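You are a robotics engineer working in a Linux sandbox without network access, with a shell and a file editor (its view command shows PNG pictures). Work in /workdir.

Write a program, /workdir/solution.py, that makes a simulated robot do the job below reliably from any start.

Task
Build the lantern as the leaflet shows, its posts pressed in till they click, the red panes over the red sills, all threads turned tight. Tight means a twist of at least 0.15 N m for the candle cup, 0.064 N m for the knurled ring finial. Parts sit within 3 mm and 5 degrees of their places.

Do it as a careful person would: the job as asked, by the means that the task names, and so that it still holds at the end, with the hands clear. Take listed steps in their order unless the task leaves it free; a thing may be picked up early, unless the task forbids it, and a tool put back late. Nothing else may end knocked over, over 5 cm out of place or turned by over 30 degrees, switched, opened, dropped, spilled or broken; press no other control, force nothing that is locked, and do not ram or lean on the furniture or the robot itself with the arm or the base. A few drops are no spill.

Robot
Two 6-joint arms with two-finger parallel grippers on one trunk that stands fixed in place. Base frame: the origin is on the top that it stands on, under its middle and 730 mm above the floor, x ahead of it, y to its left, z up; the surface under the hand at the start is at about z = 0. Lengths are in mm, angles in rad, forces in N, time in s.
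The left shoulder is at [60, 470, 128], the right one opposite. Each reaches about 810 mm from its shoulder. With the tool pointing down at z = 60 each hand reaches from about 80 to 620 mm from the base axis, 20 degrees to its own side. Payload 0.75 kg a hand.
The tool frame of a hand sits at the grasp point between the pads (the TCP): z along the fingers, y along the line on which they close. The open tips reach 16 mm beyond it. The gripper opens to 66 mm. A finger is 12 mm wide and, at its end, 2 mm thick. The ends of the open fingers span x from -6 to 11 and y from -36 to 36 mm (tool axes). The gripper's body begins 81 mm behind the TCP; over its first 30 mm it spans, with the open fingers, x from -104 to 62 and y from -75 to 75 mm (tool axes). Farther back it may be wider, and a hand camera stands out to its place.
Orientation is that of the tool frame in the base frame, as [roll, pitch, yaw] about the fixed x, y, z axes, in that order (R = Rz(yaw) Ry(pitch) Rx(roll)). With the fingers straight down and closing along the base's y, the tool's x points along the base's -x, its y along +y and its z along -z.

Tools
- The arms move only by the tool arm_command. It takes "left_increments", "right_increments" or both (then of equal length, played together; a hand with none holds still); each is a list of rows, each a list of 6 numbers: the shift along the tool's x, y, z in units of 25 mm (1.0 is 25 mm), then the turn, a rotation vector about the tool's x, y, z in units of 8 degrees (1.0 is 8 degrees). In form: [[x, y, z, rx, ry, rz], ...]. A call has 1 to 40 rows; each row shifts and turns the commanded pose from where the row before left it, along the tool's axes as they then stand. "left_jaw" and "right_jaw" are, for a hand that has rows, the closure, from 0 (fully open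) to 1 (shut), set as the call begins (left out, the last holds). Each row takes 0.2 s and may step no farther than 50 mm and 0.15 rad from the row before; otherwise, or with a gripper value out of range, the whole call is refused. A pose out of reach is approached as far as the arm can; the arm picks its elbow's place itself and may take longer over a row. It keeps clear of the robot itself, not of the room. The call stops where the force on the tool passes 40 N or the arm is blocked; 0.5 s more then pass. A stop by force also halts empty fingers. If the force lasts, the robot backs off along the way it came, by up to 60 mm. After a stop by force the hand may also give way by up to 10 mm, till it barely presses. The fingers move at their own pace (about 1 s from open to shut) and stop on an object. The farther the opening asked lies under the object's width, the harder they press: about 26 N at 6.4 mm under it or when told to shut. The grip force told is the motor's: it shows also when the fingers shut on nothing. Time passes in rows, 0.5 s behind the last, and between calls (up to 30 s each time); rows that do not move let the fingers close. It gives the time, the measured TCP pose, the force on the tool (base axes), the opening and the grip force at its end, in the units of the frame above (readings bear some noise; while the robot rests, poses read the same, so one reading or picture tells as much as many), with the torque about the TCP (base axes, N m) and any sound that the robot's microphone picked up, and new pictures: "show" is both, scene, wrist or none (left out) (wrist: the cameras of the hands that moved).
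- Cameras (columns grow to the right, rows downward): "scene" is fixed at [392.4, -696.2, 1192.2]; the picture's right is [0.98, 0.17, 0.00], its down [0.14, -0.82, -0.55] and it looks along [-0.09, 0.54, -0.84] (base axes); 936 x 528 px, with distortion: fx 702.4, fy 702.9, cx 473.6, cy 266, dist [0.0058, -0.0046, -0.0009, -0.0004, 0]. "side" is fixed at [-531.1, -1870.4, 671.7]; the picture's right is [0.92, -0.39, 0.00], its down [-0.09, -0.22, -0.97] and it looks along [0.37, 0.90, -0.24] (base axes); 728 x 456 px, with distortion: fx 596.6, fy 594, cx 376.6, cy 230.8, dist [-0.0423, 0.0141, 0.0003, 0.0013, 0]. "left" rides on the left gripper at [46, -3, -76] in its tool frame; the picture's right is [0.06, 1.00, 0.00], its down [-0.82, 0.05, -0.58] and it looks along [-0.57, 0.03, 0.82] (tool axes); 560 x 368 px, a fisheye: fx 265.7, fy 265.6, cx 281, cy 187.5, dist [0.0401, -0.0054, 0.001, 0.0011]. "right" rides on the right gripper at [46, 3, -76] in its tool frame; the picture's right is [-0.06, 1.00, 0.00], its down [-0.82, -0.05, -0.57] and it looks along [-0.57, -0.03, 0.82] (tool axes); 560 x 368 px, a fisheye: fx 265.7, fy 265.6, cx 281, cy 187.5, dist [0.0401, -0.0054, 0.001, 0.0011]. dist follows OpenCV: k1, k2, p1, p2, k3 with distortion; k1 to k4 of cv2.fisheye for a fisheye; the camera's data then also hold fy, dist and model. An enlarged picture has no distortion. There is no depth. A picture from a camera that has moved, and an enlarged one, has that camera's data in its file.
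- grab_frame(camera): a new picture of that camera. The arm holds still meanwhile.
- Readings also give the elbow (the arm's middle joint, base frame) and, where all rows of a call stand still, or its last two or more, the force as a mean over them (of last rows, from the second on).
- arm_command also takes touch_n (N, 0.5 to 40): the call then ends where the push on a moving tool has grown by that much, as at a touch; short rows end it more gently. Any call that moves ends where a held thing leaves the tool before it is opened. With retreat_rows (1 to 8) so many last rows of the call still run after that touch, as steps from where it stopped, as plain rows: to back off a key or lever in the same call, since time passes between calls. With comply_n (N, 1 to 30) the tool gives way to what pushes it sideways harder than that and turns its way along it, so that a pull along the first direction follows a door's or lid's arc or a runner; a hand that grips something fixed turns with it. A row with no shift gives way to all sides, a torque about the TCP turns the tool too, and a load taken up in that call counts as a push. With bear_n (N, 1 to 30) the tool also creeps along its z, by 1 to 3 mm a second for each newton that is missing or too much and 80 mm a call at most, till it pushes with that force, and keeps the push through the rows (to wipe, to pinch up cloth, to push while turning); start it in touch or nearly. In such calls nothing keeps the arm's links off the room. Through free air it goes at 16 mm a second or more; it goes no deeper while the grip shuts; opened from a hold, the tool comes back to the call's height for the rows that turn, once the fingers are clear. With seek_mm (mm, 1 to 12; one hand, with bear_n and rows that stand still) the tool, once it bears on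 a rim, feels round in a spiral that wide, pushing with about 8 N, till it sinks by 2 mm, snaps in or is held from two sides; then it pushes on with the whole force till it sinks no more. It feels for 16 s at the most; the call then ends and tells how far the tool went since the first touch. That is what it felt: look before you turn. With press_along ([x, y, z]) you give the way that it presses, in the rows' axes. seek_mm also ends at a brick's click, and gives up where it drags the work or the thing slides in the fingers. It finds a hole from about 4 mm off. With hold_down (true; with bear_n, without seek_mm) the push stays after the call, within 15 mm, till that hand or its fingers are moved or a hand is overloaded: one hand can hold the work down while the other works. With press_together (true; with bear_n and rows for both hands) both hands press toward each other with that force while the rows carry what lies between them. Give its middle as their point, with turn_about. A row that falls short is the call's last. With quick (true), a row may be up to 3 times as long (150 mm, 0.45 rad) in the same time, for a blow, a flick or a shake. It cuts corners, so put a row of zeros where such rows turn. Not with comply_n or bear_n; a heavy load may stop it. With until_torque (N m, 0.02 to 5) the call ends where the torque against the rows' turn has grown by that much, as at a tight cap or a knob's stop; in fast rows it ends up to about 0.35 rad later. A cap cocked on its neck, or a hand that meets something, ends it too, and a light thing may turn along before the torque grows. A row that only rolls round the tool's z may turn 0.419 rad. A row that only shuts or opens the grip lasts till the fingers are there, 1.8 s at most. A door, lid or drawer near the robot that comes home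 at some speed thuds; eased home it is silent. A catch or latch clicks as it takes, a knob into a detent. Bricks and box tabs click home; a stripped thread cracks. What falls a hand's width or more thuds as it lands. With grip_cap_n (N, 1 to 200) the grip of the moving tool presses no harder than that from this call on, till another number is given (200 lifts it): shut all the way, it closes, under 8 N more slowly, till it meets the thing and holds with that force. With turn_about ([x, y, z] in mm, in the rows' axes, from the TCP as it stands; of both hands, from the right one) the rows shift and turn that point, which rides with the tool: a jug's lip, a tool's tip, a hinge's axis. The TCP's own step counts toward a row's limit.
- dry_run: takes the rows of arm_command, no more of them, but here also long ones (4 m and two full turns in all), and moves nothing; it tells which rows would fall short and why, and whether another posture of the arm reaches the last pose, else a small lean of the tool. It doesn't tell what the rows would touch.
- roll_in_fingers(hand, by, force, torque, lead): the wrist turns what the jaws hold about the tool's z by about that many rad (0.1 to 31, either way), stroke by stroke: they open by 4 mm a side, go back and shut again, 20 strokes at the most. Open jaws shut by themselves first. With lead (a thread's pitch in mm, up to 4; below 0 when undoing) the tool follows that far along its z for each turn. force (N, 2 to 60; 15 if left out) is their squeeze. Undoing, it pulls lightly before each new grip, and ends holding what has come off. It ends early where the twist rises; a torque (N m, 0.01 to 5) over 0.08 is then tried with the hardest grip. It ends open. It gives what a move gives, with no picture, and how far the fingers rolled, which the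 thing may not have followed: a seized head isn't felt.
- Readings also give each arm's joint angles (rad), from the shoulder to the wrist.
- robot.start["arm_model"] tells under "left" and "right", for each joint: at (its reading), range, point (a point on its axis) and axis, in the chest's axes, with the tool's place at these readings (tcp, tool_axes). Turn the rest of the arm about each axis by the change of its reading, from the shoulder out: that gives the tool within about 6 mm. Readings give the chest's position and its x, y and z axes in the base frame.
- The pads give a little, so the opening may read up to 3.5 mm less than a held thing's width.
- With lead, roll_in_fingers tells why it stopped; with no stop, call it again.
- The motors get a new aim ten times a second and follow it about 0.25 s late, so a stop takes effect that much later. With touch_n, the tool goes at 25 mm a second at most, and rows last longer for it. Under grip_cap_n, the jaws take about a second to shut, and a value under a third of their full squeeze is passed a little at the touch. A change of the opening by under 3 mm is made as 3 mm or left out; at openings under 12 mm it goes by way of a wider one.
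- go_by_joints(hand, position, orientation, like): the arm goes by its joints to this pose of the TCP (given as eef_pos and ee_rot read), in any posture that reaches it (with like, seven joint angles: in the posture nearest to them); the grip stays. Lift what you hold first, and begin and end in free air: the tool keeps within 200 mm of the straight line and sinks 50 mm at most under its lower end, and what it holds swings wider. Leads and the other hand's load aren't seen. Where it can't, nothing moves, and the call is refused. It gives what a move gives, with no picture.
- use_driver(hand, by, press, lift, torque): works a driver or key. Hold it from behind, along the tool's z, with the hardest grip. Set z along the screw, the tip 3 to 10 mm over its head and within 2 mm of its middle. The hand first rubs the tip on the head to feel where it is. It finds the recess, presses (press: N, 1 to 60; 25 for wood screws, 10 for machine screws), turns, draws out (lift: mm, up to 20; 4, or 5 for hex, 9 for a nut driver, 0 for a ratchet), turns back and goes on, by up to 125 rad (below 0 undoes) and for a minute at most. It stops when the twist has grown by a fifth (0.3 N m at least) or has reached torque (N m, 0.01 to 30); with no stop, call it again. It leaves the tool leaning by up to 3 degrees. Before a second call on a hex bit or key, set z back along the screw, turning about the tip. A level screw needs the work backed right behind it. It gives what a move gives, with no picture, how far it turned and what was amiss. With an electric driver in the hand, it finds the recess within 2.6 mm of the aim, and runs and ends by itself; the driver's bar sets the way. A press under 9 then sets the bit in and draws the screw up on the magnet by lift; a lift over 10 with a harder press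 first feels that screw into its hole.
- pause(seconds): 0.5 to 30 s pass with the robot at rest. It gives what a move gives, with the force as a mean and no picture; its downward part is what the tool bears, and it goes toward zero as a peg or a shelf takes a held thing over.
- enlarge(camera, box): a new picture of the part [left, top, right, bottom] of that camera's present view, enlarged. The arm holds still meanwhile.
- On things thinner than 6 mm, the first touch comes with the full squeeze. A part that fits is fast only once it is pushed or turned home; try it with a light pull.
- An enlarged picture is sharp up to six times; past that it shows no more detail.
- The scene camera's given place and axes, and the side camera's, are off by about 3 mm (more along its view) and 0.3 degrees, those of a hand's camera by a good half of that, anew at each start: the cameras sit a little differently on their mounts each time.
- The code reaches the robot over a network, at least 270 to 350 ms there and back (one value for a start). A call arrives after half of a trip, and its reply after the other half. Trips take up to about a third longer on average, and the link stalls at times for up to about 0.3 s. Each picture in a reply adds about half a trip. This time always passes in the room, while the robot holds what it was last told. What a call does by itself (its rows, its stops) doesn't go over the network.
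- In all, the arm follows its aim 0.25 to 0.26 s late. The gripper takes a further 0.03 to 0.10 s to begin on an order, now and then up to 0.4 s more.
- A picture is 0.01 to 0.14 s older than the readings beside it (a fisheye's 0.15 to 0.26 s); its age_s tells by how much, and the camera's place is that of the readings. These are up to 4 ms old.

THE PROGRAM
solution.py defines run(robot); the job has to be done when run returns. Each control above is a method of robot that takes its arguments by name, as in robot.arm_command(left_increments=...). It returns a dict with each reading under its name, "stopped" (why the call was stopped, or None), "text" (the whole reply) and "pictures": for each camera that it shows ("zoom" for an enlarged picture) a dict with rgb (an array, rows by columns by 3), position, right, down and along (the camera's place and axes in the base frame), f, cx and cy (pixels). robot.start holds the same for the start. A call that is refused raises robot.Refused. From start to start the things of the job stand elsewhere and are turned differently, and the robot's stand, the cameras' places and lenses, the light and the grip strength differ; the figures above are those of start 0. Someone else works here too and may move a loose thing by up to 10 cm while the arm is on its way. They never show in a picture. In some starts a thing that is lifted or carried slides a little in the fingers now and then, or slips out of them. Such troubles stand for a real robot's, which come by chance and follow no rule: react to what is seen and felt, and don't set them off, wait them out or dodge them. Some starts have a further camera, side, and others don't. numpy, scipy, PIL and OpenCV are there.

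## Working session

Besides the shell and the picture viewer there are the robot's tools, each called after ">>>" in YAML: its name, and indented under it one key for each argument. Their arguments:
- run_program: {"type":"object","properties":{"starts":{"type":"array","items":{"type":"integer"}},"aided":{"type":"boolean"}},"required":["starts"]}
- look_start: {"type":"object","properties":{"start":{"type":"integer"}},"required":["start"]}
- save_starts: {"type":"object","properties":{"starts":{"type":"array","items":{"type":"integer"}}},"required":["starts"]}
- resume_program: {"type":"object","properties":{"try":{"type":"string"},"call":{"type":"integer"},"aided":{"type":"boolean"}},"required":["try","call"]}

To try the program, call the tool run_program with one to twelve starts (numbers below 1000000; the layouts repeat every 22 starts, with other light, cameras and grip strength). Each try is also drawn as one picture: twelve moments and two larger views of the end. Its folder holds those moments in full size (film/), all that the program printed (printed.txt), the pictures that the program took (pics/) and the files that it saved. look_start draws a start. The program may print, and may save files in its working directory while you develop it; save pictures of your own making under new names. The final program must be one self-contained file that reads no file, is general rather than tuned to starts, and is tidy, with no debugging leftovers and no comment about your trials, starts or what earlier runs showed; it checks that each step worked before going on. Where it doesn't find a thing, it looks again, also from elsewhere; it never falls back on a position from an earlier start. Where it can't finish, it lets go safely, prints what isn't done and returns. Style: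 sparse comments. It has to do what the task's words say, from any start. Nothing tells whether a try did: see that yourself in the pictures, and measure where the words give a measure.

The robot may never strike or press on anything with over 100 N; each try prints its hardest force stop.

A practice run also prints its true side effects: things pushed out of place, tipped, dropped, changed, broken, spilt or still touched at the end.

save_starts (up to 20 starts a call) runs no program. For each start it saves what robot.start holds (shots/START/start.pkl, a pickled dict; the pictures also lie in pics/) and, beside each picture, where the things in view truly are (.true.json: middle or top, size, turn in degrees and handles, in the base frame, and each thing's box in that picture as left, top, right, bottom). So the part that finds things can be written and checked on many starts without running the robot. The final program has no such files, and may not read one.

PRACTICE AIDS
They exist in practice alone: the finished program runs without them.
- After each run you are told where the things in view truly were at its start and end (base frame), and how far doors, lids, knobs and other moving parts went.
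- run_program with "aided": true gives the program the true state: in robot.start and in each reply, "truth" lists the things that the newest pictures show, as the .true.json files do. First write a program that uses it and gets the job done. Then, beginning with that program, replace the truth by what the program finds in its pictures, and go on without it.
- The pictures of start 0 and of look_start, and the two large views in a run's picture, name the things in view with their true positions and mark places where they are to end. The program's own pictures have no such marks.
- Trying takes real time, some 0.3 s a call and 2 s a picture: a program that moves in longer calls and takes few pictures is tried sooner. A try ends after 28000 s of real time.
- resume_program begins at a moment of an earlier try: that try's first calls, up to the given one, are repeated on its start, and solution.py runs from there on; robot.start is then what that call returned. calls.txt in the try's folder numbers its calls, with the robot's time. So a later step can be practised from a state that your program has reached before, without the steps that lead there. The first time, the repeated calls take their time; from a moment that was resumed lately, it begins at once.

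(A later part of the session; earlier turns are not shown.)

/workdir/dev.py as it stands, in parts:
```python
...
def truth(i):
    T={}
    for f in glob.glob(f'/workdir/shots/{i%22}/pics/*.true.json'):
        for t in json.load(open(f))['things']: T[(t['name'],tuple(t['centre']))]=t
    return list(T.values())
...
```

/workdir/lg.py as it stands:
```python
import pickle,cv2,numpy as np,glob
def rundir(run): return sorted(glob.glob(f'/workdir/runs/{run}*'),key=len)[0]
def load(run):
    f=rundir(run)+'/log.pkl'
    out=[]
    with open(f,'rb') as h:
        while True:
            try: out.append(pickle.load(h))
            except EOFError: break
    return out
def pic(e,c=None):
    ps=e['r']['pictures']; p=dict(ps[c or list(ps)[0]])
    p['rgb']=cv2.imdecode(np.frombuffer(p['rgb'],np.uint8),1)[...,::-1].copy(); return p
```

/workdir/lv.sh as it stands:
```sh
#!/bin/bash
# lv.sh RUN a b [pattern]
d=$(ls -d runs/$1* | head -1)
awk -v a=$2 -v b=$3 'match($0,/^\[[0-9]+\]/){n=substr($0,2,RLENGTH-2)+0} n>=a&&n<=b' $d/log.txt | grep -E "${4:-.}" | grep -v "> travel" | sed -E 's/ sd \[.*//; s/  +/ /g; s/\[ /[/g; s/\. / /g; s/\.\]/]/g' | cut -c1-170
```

```bash
cd /workdir && export OMP_NUM_THREADS=1 OPENBLAS_NUM_THREADS=1; python runv.py 017_start30 '[1095,1096,1256,1257,955,956]' 'cols=2,w=760'; grep -E "^\[(1095|1096|1256|1257|955|956)\]" runs/017_start30/log.txt | cut -c1-170
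```

```text
[955]   look left  score 0.76 corr [ 0.1  0.3 -0.4 -0.2  0.   0.1] sd [0.4 0.4 0.6 0.2 0.1 0.2]
[955]     fit RING score 0.95/0.90 n 251 x [-1.5 -0.2 -0.3  0.7 -0.9 -0. ] sd [0.1 0.1 0.3 0.2 0.2 0.1]
[956]   look right zoom score 0.66 corr [-3.1 -3.   2.8  0.1 -0.1 -0.5] sd [0.4 0.4 0.5 0.1 0.1 0. ]
[956]     fit RING score 0.62/0.35 n 437 x [ 0.  -1.3 -1.  -0.9  0.   0.3] sd [0.2 0.2 0.2 0.1 0.1 0.1]
[956]   SEEN crown ring [-0.  -0.9  0.6  0.5 -0.4 -0.2] depth 9.0 F [-2.  3.  0.]
[956] > lower left 
[956] > let_go left
[1095]   look left  score 0.00 corr [0. 0. 0. 0. 0. 0.] sd [1.8 1.8 1.8 0.4 0.4 0.4]
[1095]     fit DOME score 0.81/0.73 n 218 x [-2.8  1.9  4.3  1.4  0.1  1.9] sd [0.1 0.1 0.2 0.4 0.3 0.4]
[1096]   look right zoom score 0.72 corr [-0.4  0.1  0.7 -0.1 -0.1  0. ] sd [0.2 0.2 0.1 0.1 0.1 0.1]
[1096]     fit DOME score 0.80/0.69 n 381 x [ 2.5 -2.4 -5.  -1.4 -0.1 -1.9] sd [0.2 0.3 0.2 0.2 0.1 0.2]
[1096]   SEEN dome [ 0.3 -0.1  9.6  0.1 -0.5 -0.4] depth 7.0 F [-5.  4.  5.]
[1256]   look left  score 0.00 corr [0. 0. 0. 0. 0. 0.] sd [1.8 1.8 1.8 0.4 0.4 0.4]
[1256]     fit DOME score 0.79/0.65 n 203 x [-8.2  4.   3.6  0.5 -0.3  2.2] sd [0.1 0.1 0.3 0.2 0.3 0.5]
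[1257]   look right zoom score 0.73 corr [ 0.1  0.1  0.1 -0.   0.   0. ] sd [0.2 0.3 0.2 0.1 0.1 0.1]
[1257]     fit DOME score 0.71/0.56 n 387 x [ 8.  -3.6 -3.3 -0.2  0.2 -2.1] sd [0.2 0.3 0.2 0.2 0.1 0.2]
[1257]   SEEN dome [-2.4 -1.2  3.3  0.1  0.4 -0.3] depth 7.0 F [-1.  1.  3.]
[1257] < insert cpu 14.8
[1257] > lower left 
```

View /workdir/v/a.png

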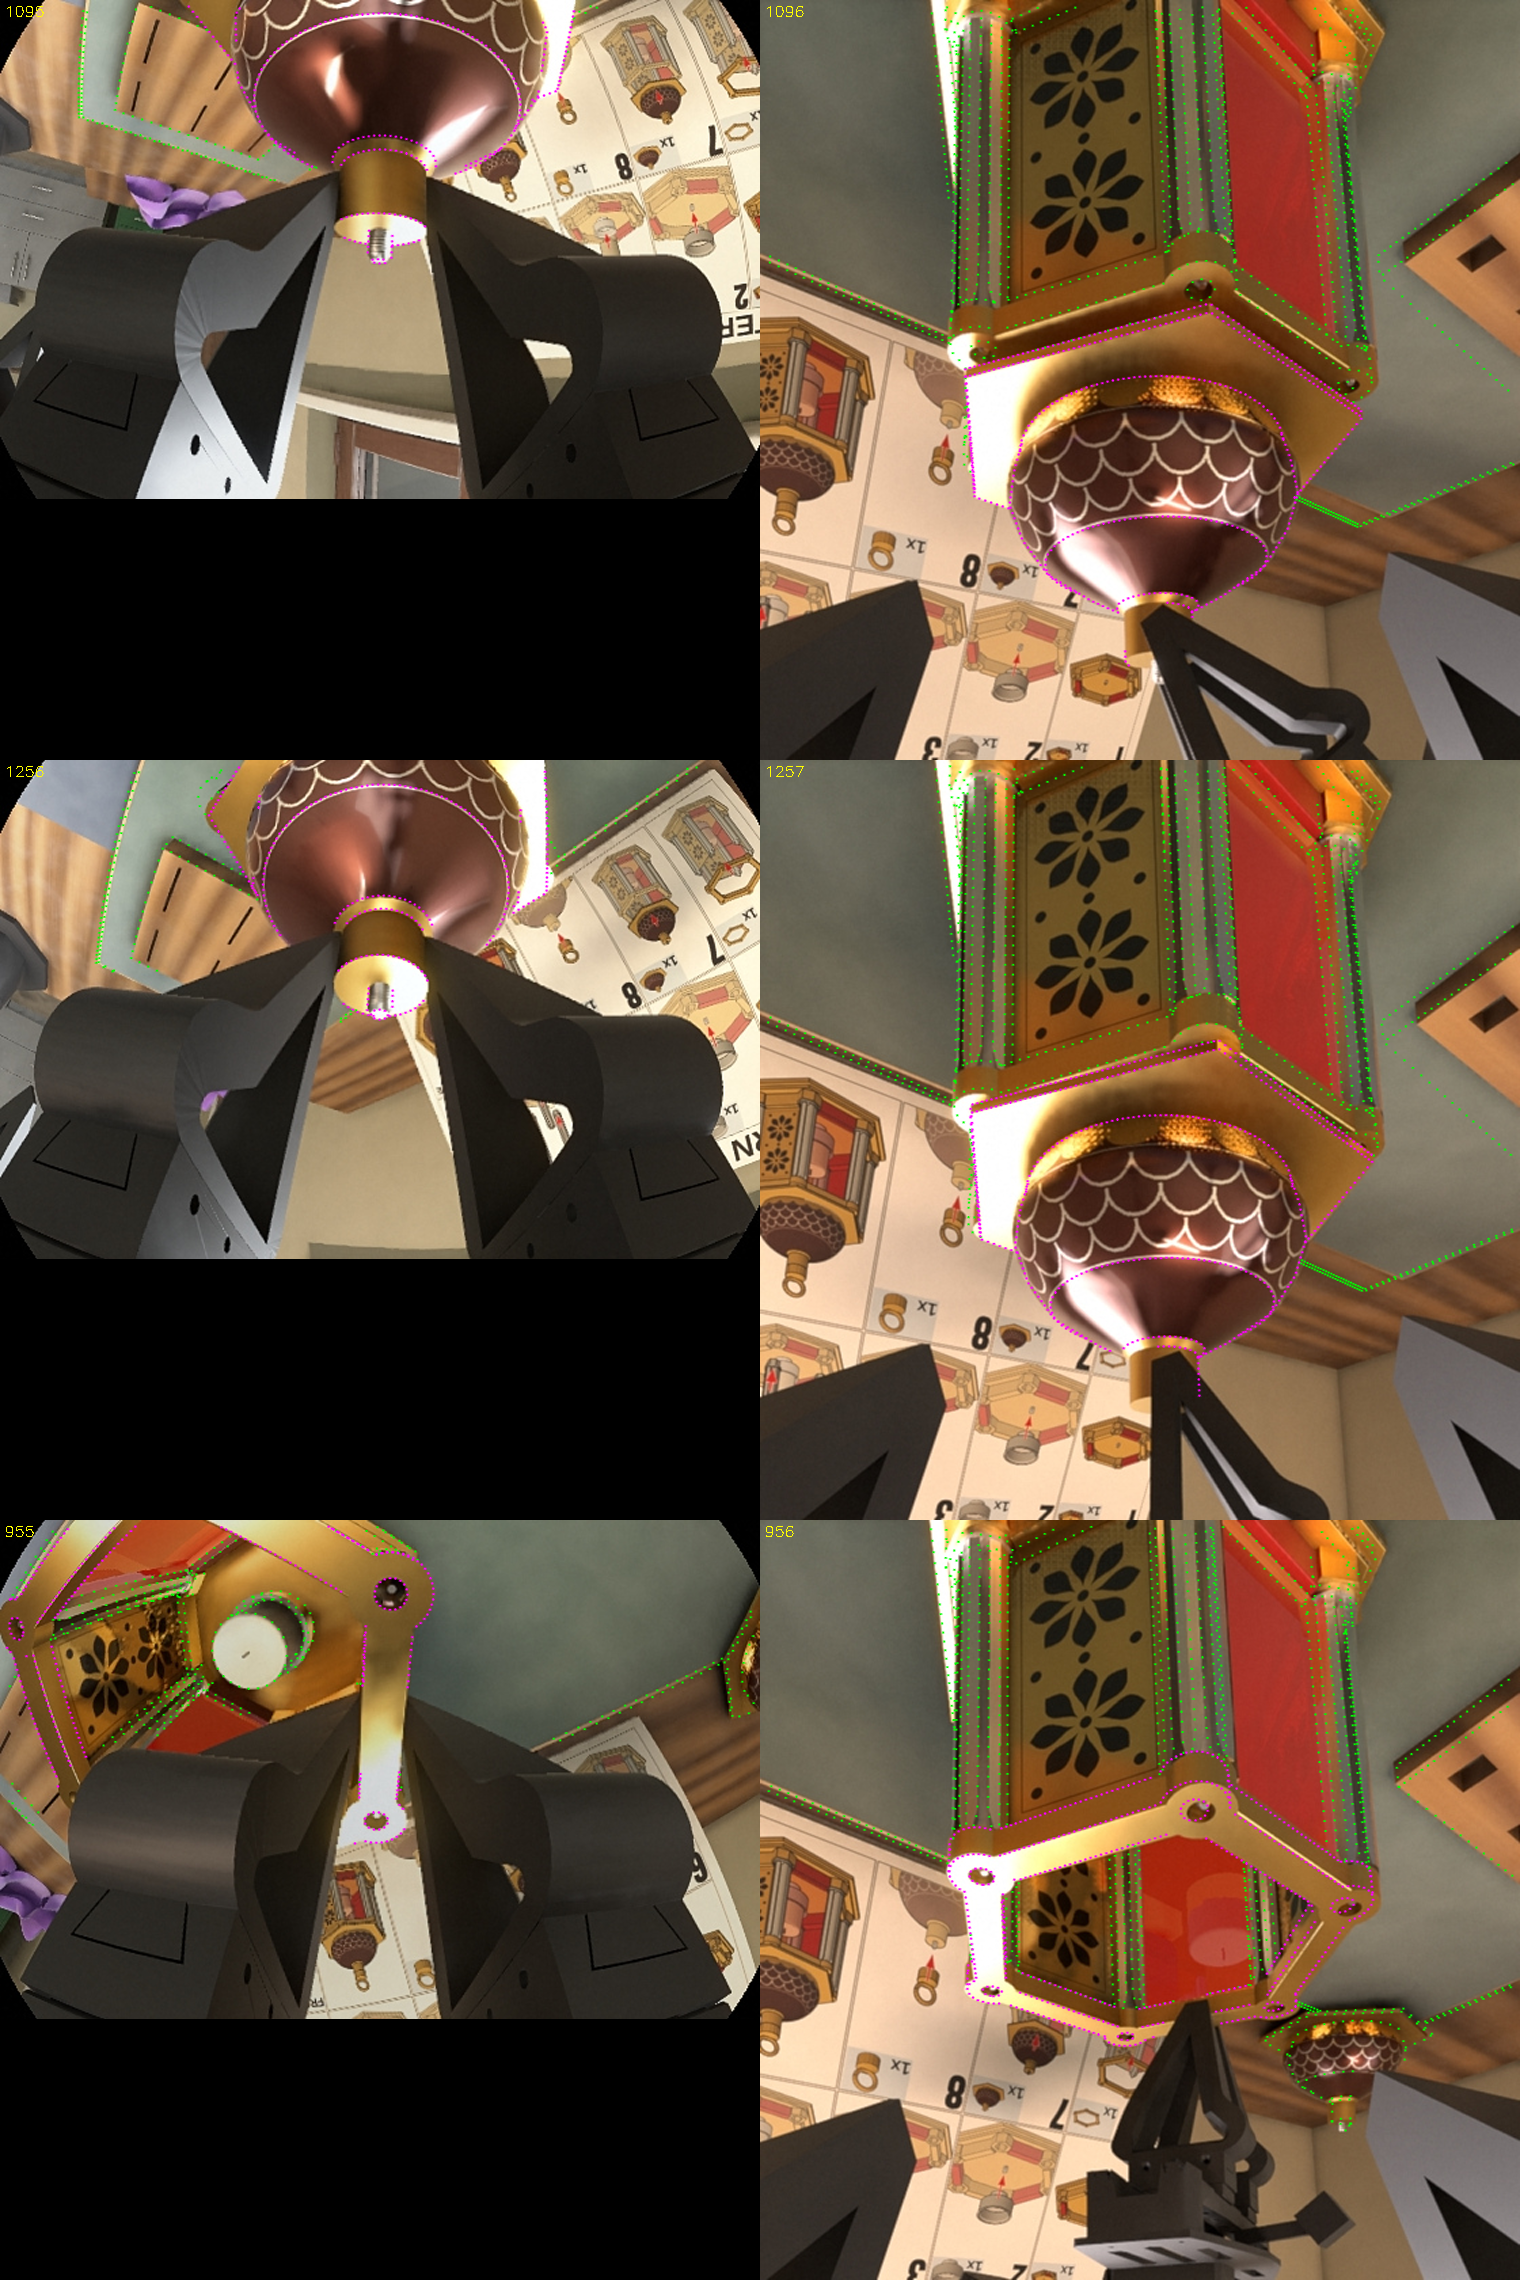

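```bash
cd /workdir && export OMP_NUM_THREADS=1 OPENBLAS_NUM_THREADS=1; python - <<'EOF'
from dev import *
seen={}
for i in range(22):
    for t in truth(i):
        if not t.get('tilt'): seen.setdefault(t['name'],t.get('size'))
print(seen)
EOF
grep -h "SEEN dome" runs/016_start21/log.txt | cut -c1-100; cat m_parts2.py | head -60
```

```text
{'pillar candle': [36.0, 36.0, 46.0], 'crown ring': [156.0, 137.0, 9.0], 'fluted post': [21.0, 21.0, 125.0], 'candle cup': [44.0, 44.0, 30.0], 'lantern dome': [148.0, 128.0, 93.0]}
[818]   SEEN dome [ 2.9  1.7 24.9 -0.2 -1.1  1.2] depth 7.0 F [ 4. -8.  2.]
[828]   SEEN dome [-0.   1.5 12.1  0.2 -0.2  0.3] depth 7.0 F [-0.  0. -3.]
[837]   SEEN dome [ 1.3 -1.2 11.8 -0.6 -0.6  0.3] depth 7.0 F [ 2. -2. -2.]
[846]   SEEN dome [-0.7 -2.  10.6 -0.9 -0.3  0. ] depth 7.0 F [-2.  3. -3.]
[849]   SEEN dome [ 0.  -0.3 10.5 -0.5 -0.4  0.1] depth 7.0 F [ 0.  0. -3.]
[854]   SEEN dome [-0.7 -0.3 10.2 -0.5 -0.3 -0.2] depth 7.0 F [ 2. -2. -0.]
[857]   SEEN dome [-0.1 -1.   1.3  0.  -0.  -0.3] depth 7.0 F [0. 1. 1.]
from dev import *
import inspect
def defaults(f): return {k:float(v.default) for k,v in inspect.signature(f).parameters.items()}
def finial(r=12,h=13,R=11,t=2.3,zc=27.5,hr=3.5):
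    s=Shape(); s.wall([(r,0),(r,h)]); s.circle(r,0); s.circle(r,h); s.circle(hr,0); s.wall([(r,h),(4,h+4)],0)
    a=np.linspace(-65,245,25)*DEG; s.tube(np.c_[R*np.cos(a),0*a,zc+R*np.sin(a)],t)
    return s.done()
def dome(R=74,z0=7,z1=9.6,nr=11.85,nz=85,n0=68,sz=93,r1=46,r2=50,r3=51,r4=47.5,r5=41,r6=27,r7=14.2,ze=65.5,lr=38.8,lz=50.3,br=49.5,bz=19):
    s=Shape(); s.prism(polygon(R,6,z0),polygon(R,6,z1),1,.5,1)
    s.wall([(nr,n0),(nr,nz)]); s.circle(nr,nz); s.wall([(3,nz),(3,sz-1)]); s.circle(2,sz)
    s.wall([(r1,z1),(r2,20),(r3,29),(r4,38),(r5,48),(r6,58),(r7,ze)],.7)
    s.circle(r1+.3,z1,.5); s.circle(r7,ze,.6); s.circle(nr,n0,.6); s.circle(lr,lz,.6)
    return s.done()
def candle(r=18,h=46,rt=17,wz=52):
    s=Shape(); s.wall([(r,1),(r,h-1)]); s.circle(r-.2,h-.6); s.circle(r-.1,.8); s.tube([[0,0,h],[0,0,wz]],.7,.01)
    return s.done()
def cup(ro=22,ri=19.7,h=30,zb=12.8,fr=11,zi=14):
    s=Shape(); s.circle(ro,h); s.circle(ri,h); s.circle(ro,zb); s.circle(fr,0,.5); s.circle(ri,zi,.3)
    s.wall([(ro,zb),(ro,h)],solid=False); s.wall([(fr,0),(fr,zb)]); s.wall([(ro,zb),(ro,zb+1)],0)
    o0,o1,i0,i1=(polygon(r,14,z) for r in(ro,ri+.6) for z in(zb,h))
    for j in range(14): s.solid(np.vstack([v[[j-1,j]] for v in(o0,o1,i0,i1)]))
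    return s.done()
def kit(x0=-167,x1=158,y0=-410,y1=405,ax0=-142,ax1=-28,ay0=140,ay1=310,ah=11,bx0=-112,bx1=82,by0=-330,by1=-158,bh=18,px=-85,py=224,qx=-15,qy=-245,rx=76,ry=177,rim=4):
    s=Shape()
    def rect(x0,x1,y0,y1,z): return rectangle((x1-x0)/2,(y1-y0)/2,z)+[(x0+x1)/2,(y0+y1)/2,0]
    s.prism(rect(x0,x1,y0,y1,-10),rect(x0,x1,y0,y1,0),.5,0,.3); s.loop(rect(x0+rim,x1-rim,y0+rim,y1-rim,0))
    s.prism(rect(ax0,ax1,ay0,ay1,0),rect(ax0,ax1,ay0,ay1,ah),1,1,.5)
    s.prism(rect(bx0,bx1,by0,by1,0),rect(bx0,bx1,by0,by1,bh),1,1,.5)
    for dx in(-32.5,32.5):
        for dy in(-60,0,60): s.wall([(9.5,13),(9.5,115)],at=(px+dx,py+dy,0))
    for dx in(-75,0,75):
        for dy in(-45,45): s.prism(rectangle(1,29,0)+[qx+dx,qy+dy,0],rectangle(1,29,100)+[qx+dx,qy+dy,0],.2,.5,0)
    s.prism(polygon(89.5,6,0,30*DEG),polygon(89.5,6,4,30*DEG),1,0,.5)
    for k in range(6):
        at=polar(68,(k*60+30)*DEG); s.loop(polygon(8.24,6,21,0,at),2); s.prism(polygon(13.36,6,8,0,at),polygon(13.36,6,21,0,at),2,0,0)
        s.circle(3.75,9,2,at+[rx,ry,0]); T=pose(rz(k*60*DEG),[rx,ry,0])
        for x in(53.2,64.6): s.line(apply(T,[x,-24,9]),apply(T,[x,24,9]))
    return s.done()
Ls={i:load(f'006_start{i}') for i in (11,19,9,21,15,7)}
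def tr(i,n): return list({tuple(t['centre']):t for t in Ls[i][0]['r']['truth']+Ls[i][2]['r']['truth'] if t['name']==n}.values())
w=sys.argv[1]; obs=[]; IT=((16,6),(10,3),(6,2),(4,1.3),(3,.8),(3,.7))
if w=='finial':
    mk=finial
    for i,n,k,g,z in((11,11,(158,150),(153,122),12.5),(19,11,(98,125),(135,135),12.5),(9,11,(132,75),(157,62),22.5),(15,11,(191,58),(176,88),22.5),(7,12,(74,108),(59,92),12.5)):
        v=View(pic(Ls[i][n])); a,b=v.on_plane(np.array([k,g])*936/320,z); d=unit(b-a); T=pose(np.c_[np.cross(EZ,d),EZ,d],a-7*d)
        f=Fit([v],[(finial(),T)],pose(T[:3,:3],a),[3,.5,3,.05,.15,.7],reach=12); print(f.score,f.x); obs.append([v,f.T,[1,1,.2,.05,.05,.05]])
    p=shapefit(mk,defaults(mk),obs,list(defaults(mk)),iters=IT[1:])
if w=='dome':
    mk=dome
    for i in(15,19,7,11,9,21):
        t=tr(i,'lantern dome')[0]; v=View(pic(Ls[i][5])); T=pose(rz(t['yaw']*DEG),np.array(t['centre'])-[0,0,46.5]); a=.1*(t['tilt']>0)+.003
        f=Fit([v],[(dome(),T)],pose(None,t['centre']),[5,5,1,a,a,.02],reach=14); print(f.score,f.x); obs.append([v,f.T,[2,2,.5,a,a,0.05]])
    p=shapefit(dome,defaults(dome),obs[:5],[k for k in defaults(mk) if k not in("R","z0","z1",'br','bz')],iters=IT)
if w=='candle':
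    mk=candle
    for i in(19,21,7):
        t=tr(i,'pillar candle')[0]; v=View(pic(Ls[i][7])); T=pose(None,np.array(t['centre'])-[0,0,23])
        f=Fit([v],[(mk(),T)],pose(None,T[:3,3]),[5,5,1,0,0,0]); print(f.score,f.x); obs.append([v,f.T,[2,2,.5,.005,.005,0]])
    p=shapefit(mk,defaults(mk),obs,['r','h'],iters=IT)
if w=='kit':
```

```bash
cd /workdir && ./lv.sh 017_start30 461 931 "SEEN|=[ts]|!|> (put)" | grep -v "trouble in [^m]" | sed 's/ depth 111.0//; s/SEEN [a-z]* pane//' | cut -c1-90
```

```text
[475] =take red pane left lean 30 w 1.4 hold [-5.5 0 2.5 0.1 -1.8 0.4]
[479]  [-11 1.6 124.7 0.3 1.3 1.3] F [3 -4 2]
[485]  [0.2 -0.7 115.7 -0.7 -0.2 -0.1] F [3 -2 2]
[494]  [2.8 2.7 114.7 1.2 -1.2 -0 ] F [2 -2 2]
[497]  [-0.4 -1.2 117.1 -1.4 0.3 0.4] F [1 -2 -0]
[500]  [-0.6 -0.1 115.8 -0.5 -0.2 0.2] F [-1 2 0]
[503]  [0.8 -1.9 101.6 0.5 0.5 0.2] F [-5 4 6]
[506]  [1.8 -3 101.6 0.3 0.3 0.2] F [-3 2 5]
[508]  [1.8 -3.2 101.1 0.3 0.3 0.6] F [-3 2 5]
[512]  [-0.3 0.3 105 -0.5 -0.5 -0.4] F [3 -4 1]
[515]  [0.4 -0.8 101.3 -0.3 -0.4 -0.4] F [-2 2 6]
[518]  [0.7 -1.2 101.2 -0.4 -0.4 -0.7] F [-3 4 4]
[520]  [0.7 -1.3 101.3 -0.4 -0.5 -0.5] F [-3 4 4]
[530]  [-1 -0.4 104.9 -0.2 -0.1 -0 ] F [1 -2 1]
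[533]  [-0.5 0.2 104.6 -0.3 0 0.1] F [2 -2 1]
[536]  [0.1 0.7 95.9 0.6 0.6 0.2] F [0 1 2]
[539]  [-0.5 0.4 49.7 -0.4 -0.1 0.5] F [2 0 3]
[544] =track [-1.7 3.1 0 0 0 -1.2]
[557] =take brass pane left lean 50 w 1.4 hold [-0.8 -0.2 -0.3 -0.2 0 -0.1]
[561]  [-18.1 6.3 113.6 0.7 1.4 -2.2] F [1 -5 0]
[570]  [0.3 0.6 114.9 0.2 -0.6 -0.7] F [1 -3 0]
[573]  [0.4 -0.3 101.1 1.6 -0.2 -0.7] F [-1 0 6]
[576]  [0.4 -1.5 101.7 1.3 -0.3 -2 ] F [-2 4 3]
[578]  [0.7 -0.6 101 1.8 -0.4 -0.9] F [-2 4 3]
[586]  [-0.1 -0.7 105.1 -1.5 0.1 0.5] F [1 -2 -1]
[591]  [-0.5 0.7 105.3 0.3 -0.5 -2.1] F [1 -3 1]
[594]  [0.2 0.2 105.8 -0.9 -0.1 0.5] F [1 -3 -0]
[597]  [0.5 -0 95 0.1 0.2 -0 ] F [-0 1 0]
[600]  [-0.8 0.4 50.2 -0.7 0.3 0.3] F [2 -3 2]
[605] =track [-2 3.7 0 0 0 -1.8]
[618] =take red pane left lean 40 w 1.4 hold [-3.7 0.1 2.3 0.2 -1.7 0.7]
[622]  [-4.4 7.1 121.2 1.8 -0.2 1.4] F [4 -3 1]
[628]  [-0.4 -1.7 115.1 -0.2 -0.2 0.6] F [1 -3 1]
[631]  [0 -1 115.1 -0.5 -0.3 0.2] F [1 -1 -0]
[636]  [0.5 2.5 113.8 -0.1 -0.2 -0.7] F [2 -2 1]
[645]  [-0.6 -2.1 114.2 -0.4 -0.5 0.4] F [3 -2 0]
[648]  [-1.7 -2.7 101 0 1 0.3] F [-2 2 6]
[651]  [-1.5 -2.8 100.8 0.2 1 0.3] F [-2 2 3]
[653]  [-1.5 -2.7 100.8 0.3 0.9 0.3] F [-2 2 3]
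[662]  [-0.5 -0.2 104.5 -0.1 -0.6 0.1] F [2 -0 -1]
[665]  [0.1 -0.8 97.3 0.2 0.2 0.2] F [-1 1 0]
[668]  [0.5 -0.8 51.3 -0.7 -0.3 0.6] F [0 -2 2]
[671]  [-1.1 2.1 6.6 1.1 -0.1 -0 ] F [1 -5 2]
[676] =track [-2.1 4.9 0 0 0 -2.4]
[687] =take brass pane right lean 60 w 1.4 hold [4 1.6 -4.1 -0.4 0.7 0.2]
[691]  [10.3 -6.9 133.8 0.9 -2.4 -2.8] F [7 6 2]
[697]  [-0.3 -1.7 108.6 -0.9 -0.8 0.3] F [-0 -1 0]
[707]  [0.2 -0 114.7 -0.7 -0.1 -0.6] F [3 4 1]
[710]  [-4.4 10.2 85.3 2.2 2.4 -0.6] F [-4 -3 -1]
[713]  [1.1 -0.5 104.2 -1.4 0.2 -0.7] F [6 6 2]
[715]  [-2.8 7.3 99.8 2.3 1.7 -0.6] F [6 6 2]
[724]  [4.2 -9.1 113.6 -3 -1.3 -0.6] F [-2 -4 -3]
[728]  [-1.1 1.6 108.8 1.8 0.5 -0.4] F [1 0 1]
[732]  [-3.2 2.4 106.2 6.9 4.4 -1.4] F [2 1 -2]
[739]  [-16.4 23.9 107.9 11.2 6.9 -1.5] F [-2 -3 -1]
[742]  [-15.3 24 96.4 9.8 7.4 -2.1] F [-3 -3 0]
[745]  [-13.6 24.5 104.6 10.8 6.9 -1.9] F [5 5 1]
[747]  [-7.3 19.4 108.9 3 1 3.1] F [5 5 1]
[751]  [3.1 -4.2 112.5 -3 -2.9 0.2] F [-4 -5 -2]
[756]  [-0.4 -0.5 108 -3.5 -2.7 0.8] F [1 2 -0]
[765]  [1 -2.1 104.4 -0.7 -0.7 -0.6] F [1 1 -1]
[771]  [-0.5 0.1 109.4 -0.1 -0.8 -0.1] F [-4 -4 -0]
[774]  [-0.6 -0.3 98.3 -0.8 0.4 -0.1] F [-4 -5 1]
[777]  [-0.7 -0.2 98 -0.8 0.5 -0.1] F [1 -0 3]
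[780]  [-1 1.9 49.1 0 0.8 0.2] F [0 -1 1]
[785] =track [-1.5 3.5 0 0 0 -2.3]
[793] =take red pane right lean 40 w 1.4 hold [-4.2 -1.1 4.2 1.6 -2.6 1.8]
[796]  [-4.2 -6.3 129 -0.7 1.7 -0.3] F [2 5 2]
[805]  [0.4 -0.2 113.6 0.9 -0.7 -1.2] F [1 3 1]
[813]  [-0.6 -0.9 116.8 0.3 -0.7 -0.3] F [-3 -6 -4]
[816]  [-0.4 -0.2 101.9 -0.9 -0.2 -0.2] F [-2 -4 2]
[819]  [-0 -0.1 101.7 -0.8 -0.2 0 ] F [1 0 3]
[821]  [-0 0 101.5 -0.7 -0.2 0 ] F [1 0 3]
[828]  [-0.4 -0.2 104.2 0 -0 0.2] F [0 1 -0]
[831]  [0.3 -0.2 101.8 -0.1 0 0.3] F [-2 -3 3]
[834]  [0.6 -0 101.4 -0.2 -0.1 0.5] F [-0 -1 2]
[836]  [0.6 -0.1 101.5 -0.1 -0.1 0.6] F [-0 -1 2]
[839]  [-0.6 0.6 106.6 -0.1 0 3.6] F [-4 -4 -2]
[848]  [-0.9 -2.5 98.8 0.1 0.7 -0.6] F [-1 -3 -2]
[853]  [-0.2 0.6 106.1 1 0.4 0.3] F [2 3 1]
[856]  [0.5 0.5 100.8 0.8 0.5 0.4] F [-4 -4 2]
[859]  [1.7 1.6 100.7 0.9 0.2 0.5] F [-1 -5 1]
[861]  [1.8 1.6 100.7 0.9 0.2 0.5] F [-1 -5 1]
[869]  [0.7 -0.4 105.4 0.7 0.1 -0.1] F [-2 -3 -1]
[874]  [0.2 -1.3 104.4 0.5 -0.1 0.3] F [-1 1 -2]
[877]  [1 -1.2 94.6 -0.4 0.2 0.1] F [-3 -5 -2]
[880]  [0.6 -0.7 48.1 -1 -0.4 -0.3] F [-0 -0 3]
[885] =track [-0.9 2.1 0 0 0 -2.3]
[894] =take brass pane right lean 50 w 1.4 hold [-0.5 0.1 1 -0.8 -0.1 -1 ]
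[899]  [0.6 -3.5 126.7 0.5 -0.9 -1.6] F [1 3 1]
[909]  [0.3 1.6 119.7 0.3 0.2 -1.1] F [-2 -4 -3]
[913]  [-0.8 -1.3 114.6 0.6 -0.5 0.4] F [0 -1 -2]
[920]  [0.1 -0.8 115.7 0.8 -0.5 -0 ] F [2 9 1]
[923]  [0.6 0.8 95.1 -0.4 -0.3 -0.3] F [0 -0 1]
[926]  [6 2.5 47.6 0.2 0.4 -0.4] F [2 8 0]
[931] =track [-0.5 1.5 0 0 0 -2.1]
```

```bash
cd /workdir && export OMP_NUM_THREADS=1 OPENBLAS_NUM_THREADS=1; grep -n "seek_mm\|bear_n\|comply" exp*.py old/* | cut -c1-200; python runv.py 017_start30 '[820,821,709,710]' 'cols=2,w=900'; grep -E "^\[(820|821|709|710)\]" runs/017_start30/log.txt | cut -c1-170
```

```text
exp6.py:28:            r=robot.arm_command(left_increments=[[0]*6]*3,bear_n=10,seek_mm=3,press_along=(arm.tool()[:3,:3].T@-EZ).tolist()); arm.read(r); arm.aim=arm.q.copy()
exp7.py:37:        T0=arm.tool(); opts=[dict(bear_n=28),dict(bear_n=28,comply_n=2),None,dict(bear_n=28,comply_n=4),None,dict(bear_n=28)][i]
[709]   look right  score 0.00 corr [0. 0. 0. 0. 0. 0.] sd [1.9 1.8 1.8 0.4 0.4 0.4]
[709]     fit PANE score 0.34/0.02 n 71 x [-0.4  2.2 -0.2  1.8  0.3  2.1] sd [1.8 0.5 2.6 0.6 3.5 0.5]
[709]     fit PANE score 0.95/0.31 n 70 x [-13.9   2.3  23.6   0.3 -12.3   1.1] sd [4.5 0.4 8.5 0.3 9.3 0.5]
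[710]   look left zoom score 0.85 corr [0. 0. 0. 0. 0. 0.] sd [0.1 0.1 0.1 0.  0.  0. ]
[710]     fit PANE score 0.49/0.12 n 221 x [ 16.1  -1.2 -18.8  -0.8   8.1  -0.4] sd [1.6 0.9 1.1 0.2 0.5 0.4]
[710]   SEEN brass pane [-4.4 10.2 85.3  2.2  2.4 -0.6] depth 111.0 F [-4. -3. -1.]
[820]   look right  score 0.63 corr [ 0.2  0.1 -0.2  0.   0.   0. ] sd [0.7 0.6 0.6 0.3 0.3 0.3]
[820]     fit PANE score 0.87/0.14 n 77 x [-2.  -0.2  1.5  0.1 -1.5 -0. ] sd [1.7 0.2 2.6 0.2 3.  0.3]
[821]   look left zoom score 0.88 corr [ 0. -0.  0.  0. -0. -0.] sd [0.1 0.1 0.1 0.1 0.  0. ]
[821]     fit PANE score 0.75/0.40 n 171 x [ 2.1  0.2 -1.6 -0.1  1.5  0.1] sd [0.3 0.8 0.2 0.4 0.1 0.5]
[821]   SEEN red pane [ -0.    0.  101.5  -0.7  -0.2   0. ] depth 111.0 F [1. 0. 3.]grep: old/src1: Is a directory
```

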